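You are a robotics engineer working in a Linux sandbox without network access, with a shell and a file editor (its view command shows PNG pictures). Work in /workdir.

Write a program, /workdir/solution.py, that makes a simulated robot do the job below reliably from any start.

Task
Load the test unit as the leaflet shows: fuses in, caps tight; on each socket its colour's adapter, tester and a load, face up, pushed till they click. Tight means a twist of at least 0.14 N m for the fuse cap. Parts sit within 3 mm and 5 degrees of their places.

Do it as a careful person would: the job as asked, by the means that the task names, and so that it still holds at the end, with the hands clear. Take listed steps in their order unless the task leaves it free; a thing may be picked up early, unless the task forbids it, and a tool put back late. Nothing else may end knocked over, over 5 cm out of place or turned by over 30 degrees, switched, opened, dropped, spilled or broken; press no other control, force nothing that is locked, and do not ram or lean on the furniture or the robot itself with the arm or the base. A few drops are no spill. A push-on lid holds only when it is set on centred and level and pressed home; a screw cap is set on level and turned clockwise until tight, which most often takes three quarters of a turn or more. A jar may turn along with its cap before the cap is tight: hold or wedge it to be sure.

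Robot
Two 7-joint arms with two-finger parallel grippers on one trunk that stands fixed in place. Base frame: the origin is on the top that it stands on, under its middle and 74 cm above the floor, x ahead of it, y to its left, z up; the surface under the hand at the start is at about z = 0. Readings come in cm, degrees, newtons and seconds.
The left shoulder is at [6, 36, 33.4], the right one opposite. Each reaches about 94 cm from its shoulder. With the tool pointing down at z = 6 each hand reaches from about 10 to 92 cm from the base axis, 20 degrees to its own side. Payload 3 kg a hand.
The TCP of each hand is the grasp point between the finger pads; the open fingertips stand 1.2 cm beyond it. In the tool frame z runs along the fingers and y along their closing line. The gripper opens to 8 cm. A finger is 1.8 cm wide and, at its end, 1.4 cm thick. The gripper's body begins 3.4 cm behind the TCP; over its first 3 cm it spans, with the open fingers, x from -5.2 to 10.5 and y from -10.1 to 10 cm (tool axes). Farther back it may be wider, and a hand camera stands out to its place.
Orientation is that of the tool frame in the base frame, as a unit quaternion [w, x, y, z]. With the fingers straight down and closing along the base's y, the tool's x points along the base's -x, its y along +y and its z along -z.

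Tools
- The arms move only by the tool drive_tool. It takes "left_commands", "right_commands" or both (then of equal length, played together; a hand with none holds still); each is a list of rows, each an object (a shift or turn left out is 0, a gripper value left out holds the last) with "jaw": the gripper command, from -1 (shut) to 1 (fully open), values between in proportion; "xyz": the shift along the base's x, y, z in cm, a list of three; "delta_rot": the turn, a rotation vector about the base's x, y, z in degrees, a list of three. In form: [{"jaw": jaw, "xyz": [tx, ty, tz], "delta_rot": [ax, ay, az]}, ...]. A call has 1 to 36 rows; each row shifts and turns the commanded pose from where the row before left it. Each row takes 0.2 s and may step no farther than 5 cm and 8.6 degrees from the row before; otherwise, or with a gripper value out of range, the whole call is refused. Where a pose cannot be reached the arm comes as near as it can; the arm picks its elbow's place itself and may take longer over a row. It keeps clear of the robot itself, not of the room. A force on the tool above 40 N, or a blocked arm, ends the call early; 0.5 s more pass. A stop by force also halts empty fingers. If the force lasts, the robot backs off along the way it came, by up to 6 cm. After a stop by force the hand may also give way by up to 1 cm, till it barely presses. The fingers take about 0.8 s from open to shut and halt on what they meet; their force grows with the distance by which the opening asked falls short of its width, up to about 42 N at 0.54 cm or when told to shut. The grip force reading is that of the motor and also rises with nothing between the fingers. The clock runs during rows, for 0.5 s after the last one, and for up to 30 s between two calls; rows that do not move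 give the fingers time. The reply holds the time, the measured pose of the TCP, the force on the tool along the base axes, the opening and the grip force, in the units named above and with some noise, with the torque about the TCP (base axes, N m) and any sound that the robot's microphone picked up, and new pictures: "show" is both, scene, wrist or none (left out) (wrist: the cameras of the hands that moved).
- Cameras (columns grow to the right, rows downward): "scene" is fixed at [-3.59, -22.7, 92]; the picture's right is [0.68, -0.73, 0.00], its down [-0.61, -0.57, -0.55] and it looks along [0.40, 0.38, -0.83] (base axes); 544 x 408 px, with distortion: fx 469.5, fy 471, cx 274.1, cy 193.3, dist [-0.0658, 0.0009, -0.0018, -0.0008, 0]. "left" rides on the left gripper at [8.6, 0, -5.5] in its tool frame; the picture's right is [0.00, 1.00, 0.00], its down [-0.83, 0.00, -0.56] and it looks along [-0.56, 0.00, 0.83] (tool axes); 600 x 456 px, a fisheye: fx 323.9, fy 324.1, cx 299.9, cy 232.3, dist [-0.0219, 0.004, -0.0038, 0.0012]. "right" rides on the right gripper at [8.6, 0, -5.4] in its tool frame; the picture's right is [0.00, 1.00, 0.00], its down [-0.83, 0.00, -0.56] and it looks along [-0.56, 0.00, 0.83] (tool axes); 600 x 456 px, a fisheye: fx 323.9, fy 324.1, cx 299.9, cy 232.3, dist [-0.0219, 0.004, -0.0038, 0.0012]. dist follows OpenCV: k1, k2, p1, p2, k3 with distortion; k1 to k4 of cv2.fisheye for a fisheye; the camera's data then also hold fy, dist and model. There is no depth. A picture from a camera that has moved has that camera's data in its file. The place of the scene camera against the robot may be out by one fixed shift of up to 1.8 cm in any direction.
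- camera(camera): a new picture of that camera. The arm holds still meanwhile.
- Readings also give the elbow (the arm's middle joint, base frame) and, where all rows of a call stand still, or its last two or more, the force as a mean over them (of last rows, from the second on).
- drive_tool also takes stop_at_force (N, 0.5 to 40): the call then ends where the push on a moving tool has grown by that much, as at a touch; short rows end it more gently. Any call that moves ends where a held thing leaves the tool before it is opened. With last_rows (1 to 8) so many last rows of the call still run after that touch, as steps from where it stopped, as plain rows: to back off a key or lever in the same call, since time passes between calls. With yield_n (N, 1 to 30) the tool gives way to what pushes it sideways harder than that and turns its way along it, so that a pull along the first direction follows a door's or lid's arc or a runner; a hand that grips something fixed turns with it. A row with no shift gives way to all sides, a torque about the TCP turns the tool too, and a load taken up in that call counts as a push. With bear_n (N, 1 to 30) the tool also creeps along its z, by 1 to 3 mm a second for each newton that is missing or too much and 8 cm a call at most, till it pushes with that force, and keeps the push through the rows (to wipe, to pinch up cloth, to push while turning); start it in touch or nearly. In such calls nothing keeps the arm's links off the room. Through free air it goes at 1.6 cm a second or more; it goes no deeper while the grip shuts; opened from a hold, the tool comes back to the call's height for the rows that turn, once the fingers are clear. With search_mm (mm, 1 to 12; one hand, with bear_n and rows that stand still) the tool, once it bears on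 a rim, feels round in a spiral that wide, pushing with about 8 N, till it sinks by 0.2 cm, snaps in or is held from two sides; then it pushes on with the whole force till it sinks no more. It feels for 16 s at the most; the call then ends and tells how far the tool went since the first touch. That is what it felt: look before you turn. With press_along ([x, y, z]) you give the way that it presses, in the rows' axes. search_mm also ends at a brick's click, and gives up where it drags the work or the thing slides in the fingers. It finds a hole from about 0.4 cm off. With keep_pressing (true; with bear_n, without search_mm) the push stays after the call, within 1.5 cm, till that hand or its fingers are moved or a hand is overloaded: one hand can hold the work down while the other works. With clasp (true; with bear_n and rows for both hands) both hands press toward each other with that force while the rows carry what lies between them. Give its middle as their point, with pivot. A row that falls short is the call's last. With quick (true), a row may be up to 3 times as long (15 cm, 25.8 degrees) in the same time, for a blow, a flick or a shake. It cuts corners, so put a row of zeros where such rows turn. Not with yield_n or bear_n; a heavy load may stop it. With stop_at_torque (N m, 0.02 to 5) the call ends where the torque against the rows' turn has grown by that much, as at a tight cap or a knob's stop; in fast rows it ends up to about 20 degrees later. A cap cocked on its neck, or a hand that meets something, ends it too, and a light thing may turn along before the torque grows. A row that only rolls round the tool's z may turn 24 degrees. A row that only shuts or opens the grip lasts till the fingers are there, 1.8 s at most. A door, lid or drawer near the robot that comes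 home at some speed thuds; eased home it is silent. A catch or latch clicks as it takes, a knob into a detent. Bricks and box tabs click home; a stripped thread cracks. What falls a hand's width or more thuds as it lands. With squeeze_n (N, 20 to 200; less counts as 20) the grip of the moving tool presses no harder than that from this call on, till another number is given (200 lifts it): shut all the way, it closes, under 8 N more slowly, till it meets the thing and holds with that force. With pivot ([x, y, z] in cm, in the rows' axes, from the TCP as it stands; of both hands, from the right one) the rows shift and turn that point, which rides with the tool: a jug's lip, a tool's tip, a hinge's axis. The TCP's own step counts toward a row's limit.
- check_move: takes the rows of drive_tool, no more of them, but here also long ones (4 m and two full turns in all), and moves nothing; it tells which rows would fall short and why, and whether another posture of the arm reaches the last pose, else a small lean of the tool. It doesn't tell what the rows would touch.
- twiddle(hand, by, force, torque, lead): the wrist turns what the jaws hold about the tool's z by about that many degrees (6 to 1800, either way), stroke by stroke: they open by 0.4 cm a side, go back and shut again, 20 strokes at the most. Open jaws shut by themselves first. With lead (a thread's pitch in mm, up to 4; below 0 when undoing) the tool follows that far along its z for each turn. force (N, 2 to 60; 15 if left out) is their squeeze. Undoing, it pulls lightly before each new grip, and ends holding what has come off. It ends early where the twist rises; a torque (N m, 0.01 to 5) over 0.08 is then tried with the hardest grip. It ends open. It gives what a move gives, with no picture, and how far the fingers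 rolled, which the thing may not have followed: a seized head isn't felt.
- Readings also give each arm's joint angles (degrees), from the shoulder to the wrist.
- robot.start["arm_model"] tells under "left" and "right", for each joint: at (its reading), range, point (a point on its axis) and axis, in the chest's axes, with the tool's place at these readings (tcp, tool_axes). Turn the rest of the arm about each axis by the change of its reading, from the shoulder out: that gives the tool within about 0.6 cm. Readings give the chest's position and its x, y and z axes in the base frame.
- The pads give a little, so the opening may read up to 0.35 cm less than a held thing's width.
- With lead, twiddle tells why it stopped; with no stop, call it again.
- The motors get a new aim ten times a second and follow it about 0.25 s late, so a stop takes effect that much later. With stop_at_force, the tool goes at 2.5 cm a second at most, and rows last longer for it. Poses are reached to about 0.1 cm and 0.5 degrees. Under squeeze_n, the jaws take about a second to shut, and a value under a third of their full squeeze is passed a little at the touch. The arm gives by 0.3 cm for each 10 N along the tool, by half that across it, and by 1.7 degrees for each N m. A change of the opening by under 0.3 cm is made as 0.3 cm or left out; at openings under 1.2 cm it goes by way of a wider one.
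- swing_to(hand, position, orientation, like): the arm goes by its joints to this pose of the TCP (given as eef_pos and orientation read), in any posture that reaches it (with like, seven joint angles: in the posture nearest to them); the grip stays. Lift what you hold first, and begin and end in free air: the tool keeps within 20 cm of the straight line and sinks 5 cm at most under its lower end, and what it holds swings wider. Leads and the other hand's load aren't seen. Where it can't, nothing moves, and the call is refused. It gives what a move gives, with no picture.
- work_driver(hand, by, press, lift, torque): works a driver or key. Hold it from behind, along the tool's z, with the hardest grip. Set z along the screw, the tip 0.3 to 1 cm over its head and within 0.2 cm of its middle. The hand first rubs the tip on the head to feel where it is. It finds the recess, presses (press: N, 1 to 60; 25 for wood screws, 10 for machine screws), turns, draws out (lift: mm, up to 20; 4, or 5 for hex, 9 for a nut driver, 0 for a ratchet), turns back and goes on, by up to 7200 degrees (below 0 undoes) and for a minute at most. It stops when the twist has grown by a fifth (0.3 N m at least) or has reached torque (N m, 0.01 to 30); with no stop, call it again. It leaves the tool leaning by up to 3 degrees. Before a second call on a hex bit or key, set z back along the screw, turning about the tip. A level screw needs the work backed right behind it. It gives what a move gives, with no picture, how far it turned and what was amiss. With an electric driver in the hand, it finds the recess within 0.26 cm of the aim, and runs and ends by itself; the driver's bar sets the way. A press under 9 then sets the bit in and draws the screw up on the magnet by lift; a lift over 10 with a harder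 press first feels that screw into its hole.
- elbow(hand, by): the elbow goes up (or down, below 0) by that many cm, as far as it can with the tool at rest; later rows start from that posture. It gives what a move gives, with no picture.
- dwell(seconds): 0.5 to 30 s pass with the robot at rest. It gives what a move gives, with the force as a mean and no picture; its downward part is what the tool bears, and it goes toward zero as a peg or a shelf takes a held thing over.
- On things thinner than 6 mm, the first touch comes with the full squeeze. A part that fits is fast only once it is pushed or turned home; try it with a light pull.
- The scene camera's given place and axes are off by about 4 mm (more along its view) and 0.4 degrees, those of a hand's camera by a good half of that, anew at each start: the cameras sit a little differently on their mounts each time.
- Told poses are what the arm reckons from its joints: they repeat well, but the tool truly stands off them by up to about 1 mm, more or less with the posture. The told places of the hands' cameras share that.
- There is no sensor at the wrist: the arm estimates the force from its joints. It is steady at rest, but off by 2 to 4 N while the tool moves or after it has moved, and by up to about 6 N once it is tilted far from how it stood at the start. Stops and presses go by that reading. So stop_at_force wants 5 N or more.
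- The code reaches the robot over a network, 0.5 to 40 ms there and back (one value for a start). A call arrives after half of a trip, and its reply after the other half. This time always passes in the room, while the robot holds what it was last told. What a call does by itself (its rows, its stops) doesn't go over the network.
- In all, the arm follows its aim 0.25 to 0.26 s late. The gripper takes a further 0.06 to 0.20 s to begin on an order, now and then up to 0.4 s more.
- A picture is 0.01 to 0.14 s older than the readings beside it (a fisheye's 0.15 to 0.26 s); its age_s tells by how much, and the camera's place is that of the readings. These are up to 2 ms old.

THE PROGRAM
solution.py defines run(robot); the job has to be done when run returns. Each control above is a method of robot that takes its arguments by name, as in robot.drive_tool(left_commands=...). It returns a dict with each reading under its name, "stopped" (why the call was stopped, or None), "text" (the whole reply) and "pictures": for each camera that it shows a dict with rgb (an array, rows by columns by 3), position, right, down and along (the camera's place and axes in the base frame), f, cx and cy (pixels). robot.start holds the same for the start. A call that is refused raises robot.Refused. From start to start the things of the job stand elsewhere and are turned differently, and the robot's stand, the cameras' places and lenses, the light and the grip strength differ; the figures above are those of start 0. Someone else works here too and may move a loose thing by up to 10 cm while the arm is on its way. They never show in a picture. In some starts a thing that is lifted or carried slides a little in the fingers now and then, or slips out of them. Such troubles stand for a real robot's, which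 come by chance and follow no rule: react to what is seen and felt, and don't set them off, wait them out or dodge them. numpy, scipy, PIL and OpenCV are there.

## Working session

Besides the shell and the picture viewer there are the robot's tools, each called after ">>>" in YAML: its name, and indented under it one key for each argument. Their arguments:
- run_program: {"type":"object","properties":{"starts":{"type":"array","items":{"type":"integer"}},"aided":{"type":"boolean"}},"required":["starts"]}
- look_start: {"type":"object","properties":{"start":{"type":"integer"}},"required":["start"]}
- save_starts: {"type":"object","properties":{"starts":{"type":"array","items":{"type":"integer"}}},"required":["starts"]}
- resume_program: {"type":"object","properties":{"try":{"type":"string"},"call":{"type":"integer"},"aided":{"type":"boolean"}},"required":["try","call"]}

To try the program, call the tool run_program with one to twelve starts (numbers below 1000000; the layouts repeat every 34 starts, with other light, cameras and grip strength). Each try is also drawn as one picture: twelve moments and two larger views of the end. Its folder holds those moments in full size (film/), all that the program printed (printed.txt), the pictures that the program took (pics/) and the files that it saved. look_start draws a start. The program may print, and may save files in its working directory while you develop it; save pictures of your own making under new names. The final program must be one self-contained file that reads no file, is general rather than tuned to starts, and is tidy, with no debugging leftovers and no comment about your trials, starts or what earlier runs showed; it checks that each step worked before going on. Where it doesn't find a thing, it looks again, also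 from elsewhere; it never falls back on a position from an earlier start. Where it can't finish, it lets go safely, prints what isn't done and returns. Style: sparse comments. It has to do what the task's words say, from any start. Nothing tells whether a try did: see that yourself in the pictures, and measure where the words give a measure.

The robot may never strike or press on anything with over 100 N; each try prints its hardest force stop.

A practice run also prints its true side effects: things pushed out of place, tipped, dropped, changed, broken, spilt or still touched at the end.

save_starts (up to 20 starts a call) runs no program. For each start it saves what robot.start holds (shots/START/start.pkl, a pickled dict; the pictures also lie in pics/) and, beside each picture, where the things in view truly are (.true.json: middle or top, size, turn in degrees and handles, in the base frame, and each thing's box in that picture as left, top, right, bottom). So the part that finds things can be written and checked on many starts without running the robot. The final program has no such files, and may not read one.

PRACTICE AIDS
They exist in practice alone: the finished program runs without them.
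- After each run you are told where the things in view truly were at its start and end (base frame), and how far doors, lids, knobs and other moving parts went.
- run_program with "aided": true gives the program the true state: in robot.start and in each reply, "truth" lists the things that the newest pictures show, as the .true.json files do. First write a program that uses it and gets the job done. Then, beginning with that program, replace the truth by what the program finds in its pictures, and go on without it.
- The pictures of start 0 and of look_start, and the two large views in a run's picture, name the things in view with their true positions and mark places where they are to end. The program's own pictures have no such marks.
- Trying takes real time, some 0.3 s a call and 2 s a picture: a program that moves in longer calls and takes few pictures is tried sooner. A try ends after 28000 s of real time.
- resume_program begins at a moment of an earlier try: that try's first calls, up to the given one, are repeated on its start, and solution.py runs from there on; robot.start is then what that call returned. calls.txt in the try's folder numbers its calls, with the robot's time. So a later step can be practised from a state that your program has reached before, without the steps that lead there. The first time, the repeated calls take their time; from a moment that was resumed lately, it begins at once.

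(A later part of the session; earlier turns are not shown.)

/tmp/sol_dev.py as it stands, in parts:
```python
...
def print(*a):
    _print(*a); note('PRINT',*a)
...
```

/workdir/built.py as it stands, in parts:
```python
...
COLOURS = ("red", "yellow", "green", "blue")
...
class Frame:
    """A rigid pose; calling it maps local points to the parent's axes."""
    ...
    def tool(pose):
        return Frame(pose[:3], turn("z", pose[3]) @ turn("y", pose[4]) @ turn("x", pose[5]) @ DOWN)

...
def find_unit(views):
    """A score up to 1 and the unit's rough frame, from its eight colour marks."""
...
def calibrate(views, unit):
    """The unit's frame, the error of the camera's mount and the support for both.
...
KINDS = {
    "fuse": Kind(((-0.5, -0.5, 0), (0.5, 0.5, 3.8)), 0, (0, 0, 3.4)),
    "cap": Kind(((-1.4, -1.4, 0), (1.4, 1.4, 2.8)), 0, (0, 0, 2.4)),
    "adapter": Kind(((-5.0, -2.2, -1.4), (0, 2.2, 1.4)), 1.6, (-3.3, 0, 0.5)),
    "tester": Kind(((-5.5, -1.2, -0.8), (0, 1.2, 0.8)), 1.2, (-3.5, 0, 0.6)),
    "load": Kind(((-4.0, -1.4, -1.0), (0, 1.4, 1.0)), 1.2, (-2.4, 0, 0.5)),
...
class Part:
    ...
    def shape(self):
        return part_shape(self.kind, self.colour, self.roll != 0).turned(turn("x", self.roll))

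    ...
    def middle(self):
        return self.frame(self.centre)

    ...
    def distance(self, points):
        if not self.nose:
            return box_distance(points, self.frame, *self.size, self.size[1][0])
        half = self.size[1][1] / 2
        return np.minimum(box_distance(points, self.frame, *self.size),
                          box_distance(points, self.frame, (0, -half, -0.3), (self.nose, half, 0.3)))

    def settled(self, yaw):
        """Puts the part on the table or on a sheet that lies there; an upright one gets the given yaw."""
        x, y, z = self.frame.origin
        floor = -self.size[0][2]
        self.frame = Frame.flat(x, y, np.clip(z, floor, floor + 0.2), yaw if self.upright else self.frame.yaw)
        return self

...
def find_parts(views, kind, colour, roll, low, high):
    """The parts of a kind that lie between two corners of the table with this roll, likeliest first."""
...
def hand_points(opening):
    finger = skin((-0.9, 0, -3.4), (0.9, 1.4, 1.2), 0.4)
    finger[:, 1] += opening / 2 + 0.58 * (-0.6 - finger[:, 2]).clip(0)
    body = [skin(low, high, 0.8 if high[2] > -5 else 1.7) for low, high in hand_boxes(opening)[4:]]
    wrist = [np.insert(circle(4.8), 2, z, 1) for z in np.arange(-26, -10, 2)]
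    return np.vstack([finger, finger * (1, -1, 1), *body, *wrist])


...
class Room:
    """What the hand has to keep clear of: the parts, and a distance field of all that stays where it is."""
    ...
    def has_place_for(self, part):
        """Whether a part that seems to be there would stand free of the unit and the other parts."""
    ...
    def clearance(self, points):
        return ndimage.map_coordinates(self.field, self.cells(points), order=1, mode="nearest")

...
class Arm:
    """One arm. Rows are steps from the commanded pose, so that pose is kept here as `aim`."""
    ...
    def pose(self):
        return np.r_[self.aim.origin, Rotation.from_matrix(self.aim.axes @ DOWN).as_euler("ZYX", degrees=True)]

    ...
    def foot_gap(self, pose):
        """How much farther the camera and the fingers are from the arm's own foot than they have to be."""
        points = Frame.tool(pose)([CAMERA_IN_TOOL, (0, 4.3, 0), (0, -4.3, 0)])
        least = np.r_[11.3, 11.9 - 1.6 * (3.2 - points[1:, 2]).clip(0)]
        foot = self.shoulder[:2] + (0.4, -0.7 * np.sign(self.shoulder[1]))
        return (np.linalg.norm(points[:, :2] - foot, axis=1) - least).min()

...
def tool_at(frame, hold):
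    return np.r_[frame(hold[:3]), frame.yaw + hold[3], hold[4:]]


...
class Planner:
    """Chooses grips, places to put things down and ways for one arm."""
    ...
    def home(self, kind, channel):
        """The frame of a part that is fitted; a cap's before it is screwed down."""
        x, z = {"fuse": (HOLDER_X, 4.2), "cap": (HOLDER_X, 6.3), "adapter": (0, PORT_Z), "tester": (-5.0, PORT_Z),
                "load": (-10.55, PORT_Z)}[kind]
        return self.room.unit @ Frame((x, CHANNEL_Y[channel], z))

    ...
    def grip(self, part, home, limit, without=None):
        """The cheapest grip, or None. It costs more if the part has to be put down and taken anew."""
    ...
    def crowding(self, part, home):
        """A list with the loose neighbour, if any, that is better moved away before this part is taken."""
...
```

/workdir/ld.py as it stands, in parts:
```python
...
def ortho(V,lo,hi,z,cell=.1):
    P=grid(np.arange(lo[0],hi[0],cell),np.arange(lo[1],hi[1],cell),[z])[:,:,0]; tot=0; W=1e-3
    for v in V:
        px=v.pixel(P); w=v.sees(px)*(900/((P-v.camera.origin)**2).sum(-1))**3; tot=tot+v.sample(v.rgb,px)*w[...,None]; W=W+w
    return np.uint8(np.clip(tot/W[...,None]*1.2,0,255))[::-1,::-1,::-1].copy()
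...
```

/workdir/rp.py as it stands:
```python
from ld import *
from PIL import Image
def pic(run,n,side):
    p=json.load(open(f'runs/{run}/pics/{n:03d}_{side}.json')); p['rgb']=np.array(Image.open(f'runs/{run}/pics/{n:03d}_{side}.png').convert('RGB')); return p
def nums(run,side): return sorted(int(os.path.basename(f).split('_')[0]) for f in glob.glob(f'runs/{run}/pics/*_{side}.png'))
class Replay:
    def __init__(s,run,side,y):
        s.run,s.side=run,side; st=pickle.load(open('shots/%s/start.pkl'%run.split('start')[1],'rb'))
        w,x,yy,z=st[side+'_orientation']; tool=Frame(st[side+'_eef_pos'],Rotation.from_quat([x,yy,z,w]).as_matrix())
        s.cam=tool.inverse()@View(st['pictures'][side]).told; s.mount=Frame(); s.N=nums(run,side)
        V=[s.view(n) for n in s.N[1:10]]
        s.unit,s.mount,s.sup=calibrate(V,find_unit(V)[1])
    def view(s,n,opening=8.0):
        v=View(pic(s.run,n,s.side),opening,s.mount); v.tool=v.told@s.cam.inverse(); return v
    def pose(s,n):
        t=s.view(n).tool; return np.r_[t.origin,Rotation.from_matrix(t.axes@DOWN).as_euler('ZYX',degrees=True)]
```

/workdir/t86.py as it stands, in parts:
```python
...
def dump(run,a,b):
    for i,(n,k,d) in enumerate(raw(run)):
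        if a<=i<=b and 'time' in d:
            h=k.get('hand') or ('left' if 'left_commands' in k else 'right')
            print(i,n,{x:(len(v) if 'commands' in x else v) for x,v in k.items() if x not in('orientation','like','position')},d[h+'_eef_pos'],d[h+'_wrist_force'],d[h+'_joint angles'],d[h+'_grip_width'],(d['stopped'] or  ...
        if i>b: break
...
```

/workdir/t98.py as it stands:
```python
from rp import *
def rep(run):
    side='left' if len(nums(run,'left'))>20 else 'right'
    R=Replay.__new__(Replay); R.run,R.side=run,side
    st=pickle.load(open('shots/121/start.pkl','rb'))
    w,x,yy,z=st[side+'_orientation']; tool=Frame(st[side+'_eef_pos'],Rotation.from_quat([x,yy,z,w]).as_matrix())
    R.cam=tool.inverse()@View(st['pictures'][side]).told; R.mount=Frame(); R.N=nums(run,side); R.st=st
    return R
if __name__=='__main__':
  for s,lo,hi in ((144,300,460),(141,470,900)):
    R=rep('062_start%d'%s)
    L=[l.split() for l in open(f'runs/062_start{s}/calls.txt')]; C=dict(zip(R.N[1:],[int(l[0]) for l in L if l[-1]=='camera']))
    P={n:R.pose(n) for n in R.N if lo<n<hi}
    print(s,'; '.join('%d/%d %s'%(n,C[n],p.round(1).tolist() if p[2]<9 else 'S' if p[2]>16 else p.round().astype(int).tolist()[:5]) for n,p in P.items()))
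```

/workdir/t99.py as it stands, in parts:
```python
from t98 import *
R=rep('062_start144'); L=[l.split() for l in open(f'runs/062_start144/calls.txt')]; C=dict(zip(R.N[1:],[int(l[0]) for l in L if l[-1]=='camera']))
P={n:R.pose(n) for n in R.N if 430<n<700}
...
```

View /workdir/v/g.png

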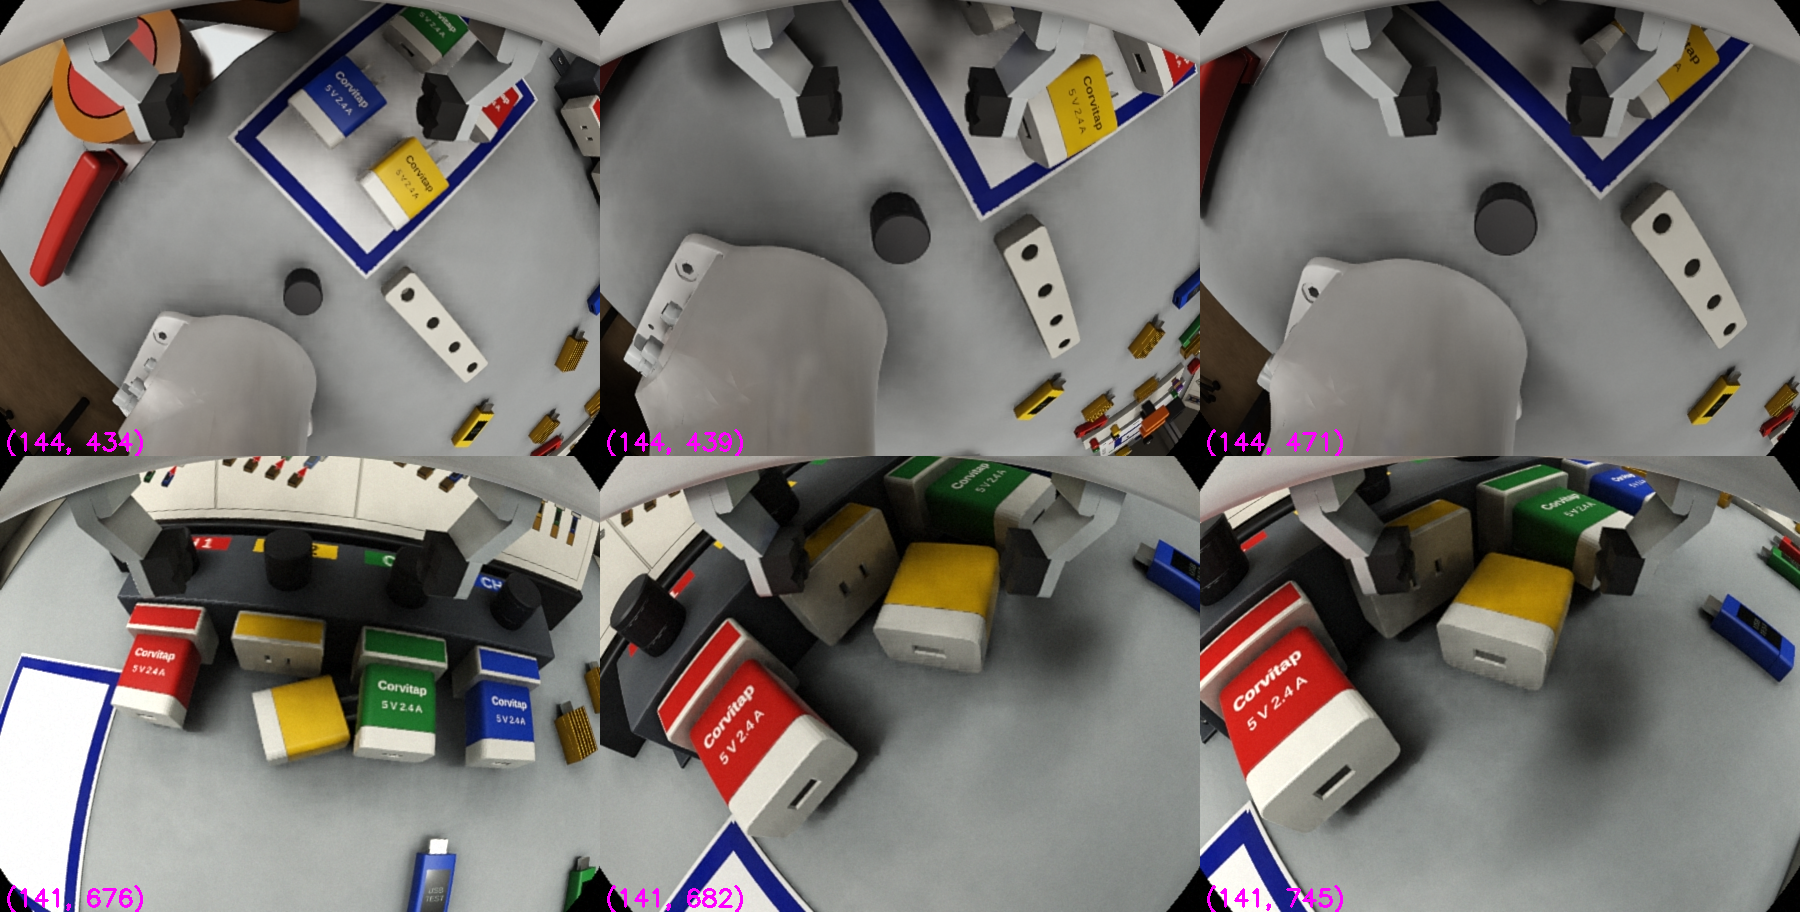

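```bash
cd /workdir && grep -h "pick cap\|away\|PRINT\|unreach" runs/054_start110/log.txt runs/042_start42/log.txt 2>/dev/null | head -24; cat > t100.py <<'E'
from t98 import *
import built
R=rep('062_start144')
V=[R.view(n) for n in R.N[1:10]]
R.unit,R.mount,sup=calibrate(V,find_unit(V)[1]); V=[R.view(n) for n in R.N[1:10]]
class Rb: start=R.st
arms=[Arm(Rb,s) for s in('left','right')]
room=Room(R.unit,arms); corners=R.unit.origin[:2]+((-46,-48),(22,48))
wanted=collections.Counter((kind,COLOURS[c] if kind in('adapter','tester') else None) for kind in KINDS for c in range(4))
found=[p for k,c in wanted for p in find_parts(V,k,c,0,*corners)]
for p in sorted(found,key=lambda p:-p.score):
    if p.score>.52 and wanted[p.kind,p.colour] and room.has_place_for(p): wanted[p.kind,p.colour]-=1; room.loose.append(p.settled(R.unit.yaw))
print([(str(p),p.middle.round(1).tolist()) for p in room.loose if p.middle[1]>30])
cap=min(room.loose,key=lambda p:np.linalg.norm(p.middle[:2]-(17,39)))
room.loose=[p for p in room.loose if p is cap or p.nose]
import final_v9
plan=Planner(arms[0],room); home=plan.home('cap',3); F={}
for name,f in (('v9',final_v9.Room.map_clutter),('v10',Room.map_clutter)):
    room.tall=0; f(room,V); plan.avoid=[]; F[name]=room.field.copy()
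    print(name,'crowd',[str(p) for p in plan.crowding(cap,home)])
    for k in range(5):
        g=plan.grip(cap,home,45); pose=tool_at(cap.frame,g.hold); T=Frame.tool(pose)(hand_points(g.opening)); c=room.clearance(T)
        print(name,'%.1f'%g.cost,pose.round(1),'foot %.2f'%arms[0].foot_gap(pose),'clr %.2f'%c.min(),T[c.argmin()].round(1),[(str(p),round(float(p.distance(T).min()),2)) for p in room.loose if p is not cap and p.distance(T).min()<1.5]); plan.avoid.append(pose)
pickle.dump((room,cap,F),open('det/r144.pkl','wb'))
top=[(F[k][:,:,:16]<.05).sum(2)*.7 for k in F]; o=ortho(V,room.low[:2],room.low[:2]+(74,108),2,.1)
f=lambda a: cv2.resize(cv2.applyColorMap(np.uint8(a[::-1,::-1]*20),cv2.COLORMAP_JET),o.shape[1::-1],interpolation=cv2.INTER_NEAREST)
cv2.imwrite('v/g.png',np.hstack([i[250:,:500] for i in (o,f(top[0]),f(top[1]))]))
E
python3 t100.py
```

```text
108 151 pick cap [-32.51 -16.04] 1.00 [0 0 2.4 -30 0 0] 4.30 True 0
202 282 pick cap [-6.52 5.9] 0.92 [0 0 2.4 0 0 0] 4.30 True 0
294 408 pick cap [8.4 28.59] 0.93 [0 0 2.4 -30 0 0] 4.30 True 0
390 544 pick cap [-27.98 19.06] 17.22 [0.35 0.35 2.58 45 60 -15] 4.20 False 0
404 567 pick cap [-11 -0] 0.96 [0 0 2.4 -45 0 0] 4.30 True 0
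526 731 away blue tester
700 946 away load
980 1302 PRINT The test unit is loaded.
980 1302 PRINT end t=1302.3 cpu=51 calls=980
108 167 pick cap [-6.49 5.96] 0.90 [0 0 2.4 0 0 0] 4.30 True 0
196 285 pick cap [-32.48 -15.99] 1.00 [0 0 2.4 -30 0 0] 4.30 True 0
290 417 pick cap [8.37 28.57] 0.93 [0 0 2.4 -30 0 0] 4.30 True 0
313 452 pick cap [-11 -0] 0.77 [0 0 2.4 0 0 0] 4.30 True 0
409 582 pick cap [-27.89 19.11] 18.22 [0.35 0.35 2.58 45 60 -15] 4.20 False 0
423 605 pick cap [-11 -0] 0.96 [0 0 2.4 -45 0 0] 4.30 True 0
534 752 away blue tester
686 963 away load
896 1244 PRINT blue channel, load: the load slipped out
940 1300 PRINT The test unit is loaded.
940 1300 PRINT end t=1300.4 cpu=94 calls=940
[('cap', [17.1, 39.1, 1.4]), ('cap', [53.4, 48.6, 1.4]), ('green adapter', [37.5, 47.0, 1.6]), ('fuse', [43.2, 54.9, 1.9]), ('red adapter', [37.1, 40.2, 1.6]), ('yellow adapter', [27.7, 40.1, 1.6]), ('blue adapter', [28.1, 47.3, 1.6])]
v9 crowd []
v9 18.0 [ 17.4  39.5   2.6  45.1  60.  -15. ] foot -0.21 clr 0.44 [21.5 53.3  6. ] [('yellow adapter', 0.74), ('blue adapter', 1.39)]
v9 22.8 [17.5 39.4  3.4 30.1 55.   0. ] foot -0.03 clr 1.33 [19.9 52.5  6.3] [('yellow adapter', 0.07), ('blue adapter', 0.89)]
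v9 25.5 [17.4 39.5  2.4 45.1 55.   0. ] foot 0.06 clr 0.63 [17.3 53.7  6.2] [('yellow adapter', 0.37), ('blue adapter', 0.05)]
v9 27.8 [ 17.4  39.5   2.6  45.1  60.  -15. ] foot -0.21 clr 0.44 [21.5 53.3  6. ] [('yellow adapter', 0.74), ('blue adapter', 1.39)]
v9 32.4 [17.5 39.4  3.4 30.1 55.   0. ] foot -0.03 clr 1.33 [19.9 52.5  6.3] [('yellow adapter', 0.07), ('blue adapter', 0.89)]
v10 crowd []
v10 18.0 [ 17.4  39.5   2.6  45.1  60.  -15. ] foot -0.21 clr 0.44 [21.5 53.3  6. ] [('yellow adapter', 0.74), ('blue adapter', 1.39)]
v10 22.8 [17.5 39.4  3.4 30.1 55.   0. ] foot -0.03 clr 1.33 [19.9 52.5  6.3] [('yellow adapter', 0.07), ('blue adapter', 0.89)]
v10 25.5 [17.4 39.5  2.4 45.1 55.   0. ] foot 0.06 clr 0.63 [17.3 53.7  6.2] [('yellow adapter', 0.37), ('blue adapter', 0.05)]
v10 27.8 [ 17.4  39.5   2.6  45.1  60.  -15. ] foot -0.21 clr 0.44 [21.5 53.3  6. ] [('yellow adapter', 0.74), ('blue adapter', 1.39)]
v10 32.4 [17.5 39.4  3.4 30.1 55.   0. ] foot -0.03 clr 1.33 [19.9 52.5  6.3] [('yellow adapter', 0.07), ('blue adapter', 0.89)]
```

View /workdir/v/g.png

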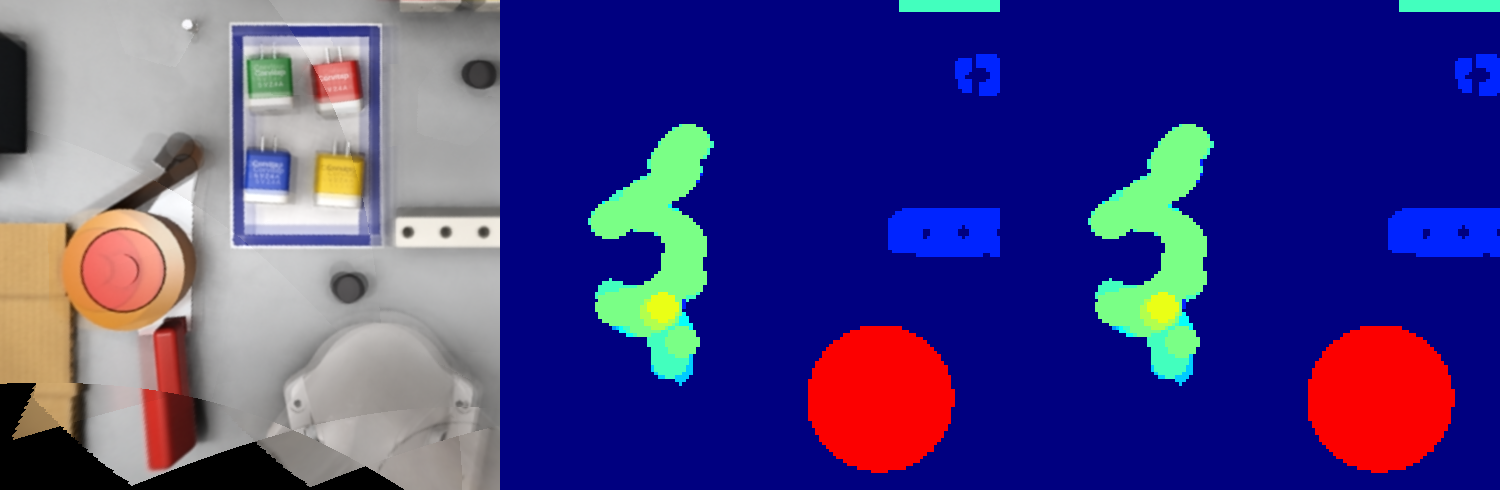

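```bash
cd /workdir; cat src/n_plan.py; cat t100.py
```

```text
# hold: the tool's pose in the part's axes. direct: whether the part can be fitted, or rolled toward face up, so.
Grip = collections.namedtuple("Grip", "cost hold opening direct")
CARRY = 13.0
LOOK_HEIGHT = 3.6
RELAY_COST = 5.0


def tool_at(frame, hold):
    return np.r_[frame(hold[:3]), frame.yaw + hold[3], hold[4:]]


def raised(pose, by):
    return pose + (0, 0, by, 0, 0, 0)


def above(pose, by):
    """A pose on the way down to this one. A hand that leans far comes in along its fingers."""
    axis = Frame.tool(pose).axes[:, 2] if pose[4] > 40 else np.array([0, 0, -1])
    return pose + np.r_[axis * by / axis[2], 0, 0, 0]


def hover(pose):
    """The pose at carrying height from which the hand comes down; it leans back with the tool."""
    low, axis = above(pose, LOOK_HEIGHT), Frame.tool(pose).axes[:, 2]
    return low + np.r_[axis * max(0, CARRY - low[2]) / axis[2], 0, 0, 0]


def descent(pose):
    return [hover(pose), above(pose, LOOK_HEIGHT), pose]


def swing(yaw, pitch):
    """How far a part that is held so is rolled when the hand leans over to its other side."""
    return yaw * np.sign(pitch) if abs(yaw) == 90 and pitch in (-25, 55) else 0


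@functools.cache
def hand_depth(opening, pitch, bank):
    return -Frame.tool((0, 0, 0, 0, pitch, bank))(hand_points(opening))[:, 2].min()


@functools.cache
def grip_options(kind, roll):
    """The ways to take a part from the table, simplest first. Plugs may be taken askew or end to end."""
    (low, high), (_, nose, (x, _, z)) = lying_size(kind, roll), KINDS[kind]
    middle, length, floor = (low[0] + nose) / 2, nose - low[0], low[2] + 0.2
    stances = [(lift, 0, gap, 0) for lift in (0, 0.5, 1.0) for gap in (0.75, 0.4)]
    stances += [(-1.2, 0, 0.6, 0)] if kind == "fuse" else [(0, bank, 0.7, 0) for bank in (-15, 15)]
    if nose:
        turns = [(x + shift, 0, yaw, high[1] + abs(wrap(yaw, 180)) / 45, 0.7 * abs(shift) + abs(wrap(yaw, 180)) / 20)
                 for yaw in (0, -20, 20, 160, 180, 200) for shift in (0, -0.8, 0.7, 1.4)]
        turns += [(middle, 0, yaw + skew, length / 2 + abs(skew) / 50, 1.5 + abs(skew) / 15)
                  for yaw in (-90, 90) for skew in (0, -15, 15)]
        stances += [(lift, 0, *fingers) for lift in (0, 0.5) for fingers in ((0.5, 0.3), (0.5, -0.3), (0.2, 0))]
    elif roll:
        turns = [(0, y, yaw, high[0], abs(y - 3.4) / 2) for yaw in (-90, 90) for y in (0, 0.6, 1.9, 3.4, 4.0)]
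        turns += [(0, high[1] / 2, yaw, high[1] / 2, 2) for yaw in (0, 180)]
        z, floor = 0, low[2] + 0.08
    else:
        turns = [(*shift * turn("z", yaw)[:2, 0], yaw, high[1], abs(yaw) / 300 + 2 * abs(shift))
                 for yaw in range(-180, 180, 15) for shift in (0, -0.5, 0.5)]
    options = []
    for (x, y, yaw, half, cost), pitch, (lift, bank, gap, side) in itertools.product(
            turns, (0, 8, 15, 25, 35, 45, 55, 60, 65, -25 if roll else -15), stances):
        opening = min(8, round(2 * (half + gap), 1))
        height = max(z + lift, floor + hand_depth(opening, pitch, bank))
        if height < (1.05 if nose and abs(abs(yaw) - 90) < 20 else high[2] + 0.65):
            cost += abs(pitch) / (40 if pitch > 0 else 15) + abs(bank) / 10 + 1.5 * abs(lift) + abs(side)
            direct = not bank and lift >= 0 and not (nose and yaw)
            if roll:
                direct = abs(wrap(roll + swing(yaw, pitch))) < abs(roll) and not (bank or side) and (nose or y > 3)
                cost *= 0.5 if direct else 1
            elif nose and abs(abs(yaw) - 90) < 20:  # a high finger would slip off the plug's tip
                cost += 4 * (height - z)
            options.append(Grip(cost, np.array([x, y + side, height, yaw, pitch, bank], float), opening, bool(direct)))
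    return sorted(options, key=lambda grip: grip.cost)


class Planner:
    """Chooses grips, places to put things down and ways for one arm."""

    def __init__(self, arm, room):
        self.arm, self.room, self.avoid = arm, room, []

    def reaches(self, pose):
        way = descent(pose) + [raised(hover(pose), 7)]
        return all(self.arm.reaches(one) and self.arm.foot_gap(one) > -0.3 for one in way)

    def home(self, kind, channel):
        """The frame of a part that is fitted; a cap's before it is screwed down."""
        x, z = {"fuse": (HOLDER_X, 4.2), "cap": (HOLDER_X, 6.3), "adapter": (0, PORT_Z), "tester": (-5.0, PORT_Z),
                "load": (-10.55, PORT_Z)}[kind]
        return self.room.unit @ Frame((x, CHANNEL_Y[channel], z))

    def fits(self, part, grip, home):
        """Whether the part can be brought home in this grip."""
        x, _, z, _, pitch, _ = grip.hold * (bool(part.nose), 1, 1, 1, 1, 1)
        if abs(pitch) > 35 or z > part.grip[2] + 0.55:
            return False
        pose, back = (tool_at(home @ Frame((-by, 0, 0)), (x, 0, z, 0, pitch, 0)) for by in (0, part.nose + 0.7))
        if not all(self.arm.reaches(one) for one in (pose, back, raised(back, 9))):
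            return False
        points = Frame.tool(pose)(hand_points(grip.opening))
        others = [other for other in self.room.fitted.values() if part.nose or other.kind == "cap"]
        return self.room.gaps(points[points[:, 2] > pose[2] + 0.5], others).min() > 0.4

    def grip(self, part, home, limit, without=None):
        """The cheapest grip, or None. It costs more if the part has to be put down and taken anew."""
        best, fits = None, {}
        near = [other for other in self.room.parts
                if other is not without and np.linalg.norm(other.middle - part.middle) < 18]
        for grip in grip_options(part.kind, part.roll):
            if grip.cost >= limit:
                break
            key = grip.hold[0] * part.nose, grip.hold[2], grip.hold[4]
            if grip.direct and key not in fits:
                fits[key] = home is None or part.roll != 0 or self.fits(part, grip, home)
            pose, direct = tool_at(part.frame, grip.hold), grip.direct and fits[key]
            cost = grip.cost + RELAY_COST * (home is not None and not direct)
            if cost >= limit or not self.arm.reaches(pose):
                continue
            cost += self.risk(pose, grip.opening, near, limit - cost)
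            if cost < limit and self.reaches(pose):
                best, limit = grip._replace(cost=cost, direct=direct), cost
        return best

    def risk(self, pose, opening, parts, limit=np.inf):
        points = hand_points(opening)
        cost = sum(8 / (1 + ((wrap(pose - bad) / (1.5, 1.5, 0.4, 15, 4, 7)) ** 2).sum()) for bad in self.avoid)
        cost += 3 * max(0, 1 - self.arm.foot_gap(pose)) ** 2
        rough = cost + risk(self.room.gaps(Frame.tool(pose)(points[::7]), [])) if cost < limit else cost
        if rough >= limit:
            return rough
        gaps = self.room.gaps(Frame.tool(pose)(points), parts)
        gaps[0] = min(gaps[0], self.room.clearance(Frame.tool(hover(pose))(points[::3])).min() - 0.1)
        return cost + risk(gaps)

    def blockers(self, part, home):
        """The loose parts that would be in the way, or shut in, once this one is fitted."""
        if not part.nose:
            return []
        half = part.size[1][1] + 3.2
        lane = home(grid(np.linspace(part.size[0][0] - 4, 0, 12), np.linspace(-half, half, 12), [1 - PORT_Z]))
        return [other for other in self.room.loose
                if other is not part and other.distance(lane.reshape(-1, 3)).min() < 0]

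    def crowding(self, part, home):
        """A list with the loose neighbour, if any, that is better moved away before this part is taken."""
        grip = self.grip(part, home, 60)
        best, limit = [], (grip.cost if grip else 60) - 1.5 * RELAY_COST
        for other in self.room.loose:
            if other is not part and np.linalg.norm(other.middle - part.middle) < 10:
                then = self.grip(part, home, limit, other)
                first = then and self.grip(other, None, limit - then.cost)
                if first:
                    best, limit = [other], first.cost + then.cost
        return best

    def spot(self, part, hold, opening, home):
        """A bare place to put the held part, from where it can be taken well; with no home, one off the lanes."""
        room = self.room
        local = grid(np.arange(-32, 3, 1.5), np.arange(-33, 34, 1.5), [1.2]).reshape(-1, 3)
        places = room.unit(local)
        space = np.min([room.clearance(places)] + [other.distance(places) for other in room.parts], 0)
        space = np.minimum(space, 2 * ndimage.map_coordinates(room.bare, room.cells(places)[:2], order=1) - 2)
        costs = 20 * np.exp(-space / 2.5) + np.linalg.norm(local[:, :2] - (-12, 0), axis=1) / 8
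        costs += 0.2 * (32 - np.linalg.norm(places[:, :2] - self.arm.shoulder[:2], axis=1)).clip(0)
        in_lanes = (local[:, 0] > -22.5) & (abs(local[:, 1]) < 19.5)
        allowed = (space > (2.5 if part.upright else 4)) & ~(in_lanes & (home is None))
        best, limit = None, 25
        for rank, index in enumerate(sorted(np.flatnonzero(allowed), key=lambda index: costs[index])):
            if limit < costs[index] + 2 + rank / 4:
                break
            for yaw in sorted(range(-150, 181, 30), key=abs):
                frame = Frame.flat(*places[index, :2], -part.size[0][2], room.unit.yaw + yaw)
                frame = frame @ Frame(part.centre * (-1, -1, 0))
                pose, cost = tool_at(frame, hold), costs[index] + abs(yaw) / 30
                if cost + 1 < limit and self.reaches(pose):
                    cost += self.risk(pose, opening, room.parts, limit - cost)
                    again = self.grip(Part(part.kind, part.colour, frame, part.roll), home,
                                      min(limit - cost, RELAY_COST))
                    if again:
                        best, limit = frame, cost + again.cost
        return best

    def route(self, goal, points):
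        """The lowest way to a pose over the table on which these points of the hand keep clear."""
        ways = []
        for height in (CARRY, 20, 28, 37):
            ends = [raised(pose, max(0, height - pose[2])) for pose in (self.arm.pose, goal)]
            way = [ends[0], *self.arm.arc(*ends)]
            gaps = [self.room.clearance(Frame.tool(pose)(points)).min() for pose in way]
            ways.append((min(gaps), way + [goal]))
            if min(gaps) > min(2.0, gaps[0] - 0.2, gaps[-1] - 0.2):
                return way + [goal]
        return max(ways, key=lambda way: way[0])[1]


from t98 import *
import built
R=rep('062_start144')
V=[R.view(n) for n in R.N[1:10]]
R.unit,R.mount,sup=calibrate(V,find_unit(V)[1]); V=[R.view(n) for n in R.N[1:10]]
class Rb: start=R.st
arms=[Arm(Rb,s) for s in('left','right')]
room=Room(R.unit,arms); corners=R.unit.origin[:2]+((-46,-48),(22,48))
wanted=collections.Counter((kind,COLOURS[c] if kind in('adapter','tester') else None) for kind in KINDS for c in range(4))
found=[p for k,c in wanted for p in find_parts(V,k,c,0,*corners)]
for p in sorted(found,key=lambda p:-p.score):
    if p.score>.52 and wanted[p.kind,p.colour] and room.has_place_for(p): wanted[p.kind,p.colour]-=1; room.loose.append(p.settled(R.unit.yaw))
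print([(str(p),p.middle.round(1).tolist()) for p in room.loose if p.middle[1]>30])
cap=min(room.loose,key=lambda p:np.linalg.norm(p.middle[:2]-(17,39)))
room.loose=[p for p in room.loose if p is cap or p.nose]
import final_v9
plan=Planner(arms[0],room); home=plan.home('cap',3); F={}
for name,f in (('v9',final_v9.Room.map_clutter),('v10',Room.map_clutter)):
    room.tall=0; f(room,V); plan.avoid=[]; F[name]=room.field.copy()
    print(name,'crowd',[str(p) for p in plan.crowding(cap,home)])
    for k in range(5):
        g=plan.grip(cap,home,45); pose=tool_at(cap.frame,g.hold); T=Frame.tool(pose)(hand_points(g.opening)); c=room.clearance(T)
        print(name,'%.1f'%g.cost,pose.round(1),'foot %.2f'%arms[0].foot_gap(pose),'clr %.2f'%c.min(),T[c.argmin()].round(1),[(str(p),round(float(p.distance(T).min()),2)) for p in room.loose if p is not cap and p.distance(T).min()<1.5]); plan.avoid.append(pose)
pickle.dump((room,cap,F),open('det/r144.pkl','wb'))
top=[(F[k][:,:,:16]<.05).sum(2)*.7 for k in F]; o=ortho(V,room.low[:2],room.low[:2]+(74,108),2,.1)
f=lambda a: cv2.resize(cv2.applyColorMap(np.uint8(a[::-1,::-1]*20),cv2.COLORMAP_JET),o.shape[1::-1],interpolation=cv2.INTER_NEAREST)
cv2.imwrite('v/g.png',np.hstack([i[250:,:500] for i in (o,f(top[0]),f(top[1]))]))
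```

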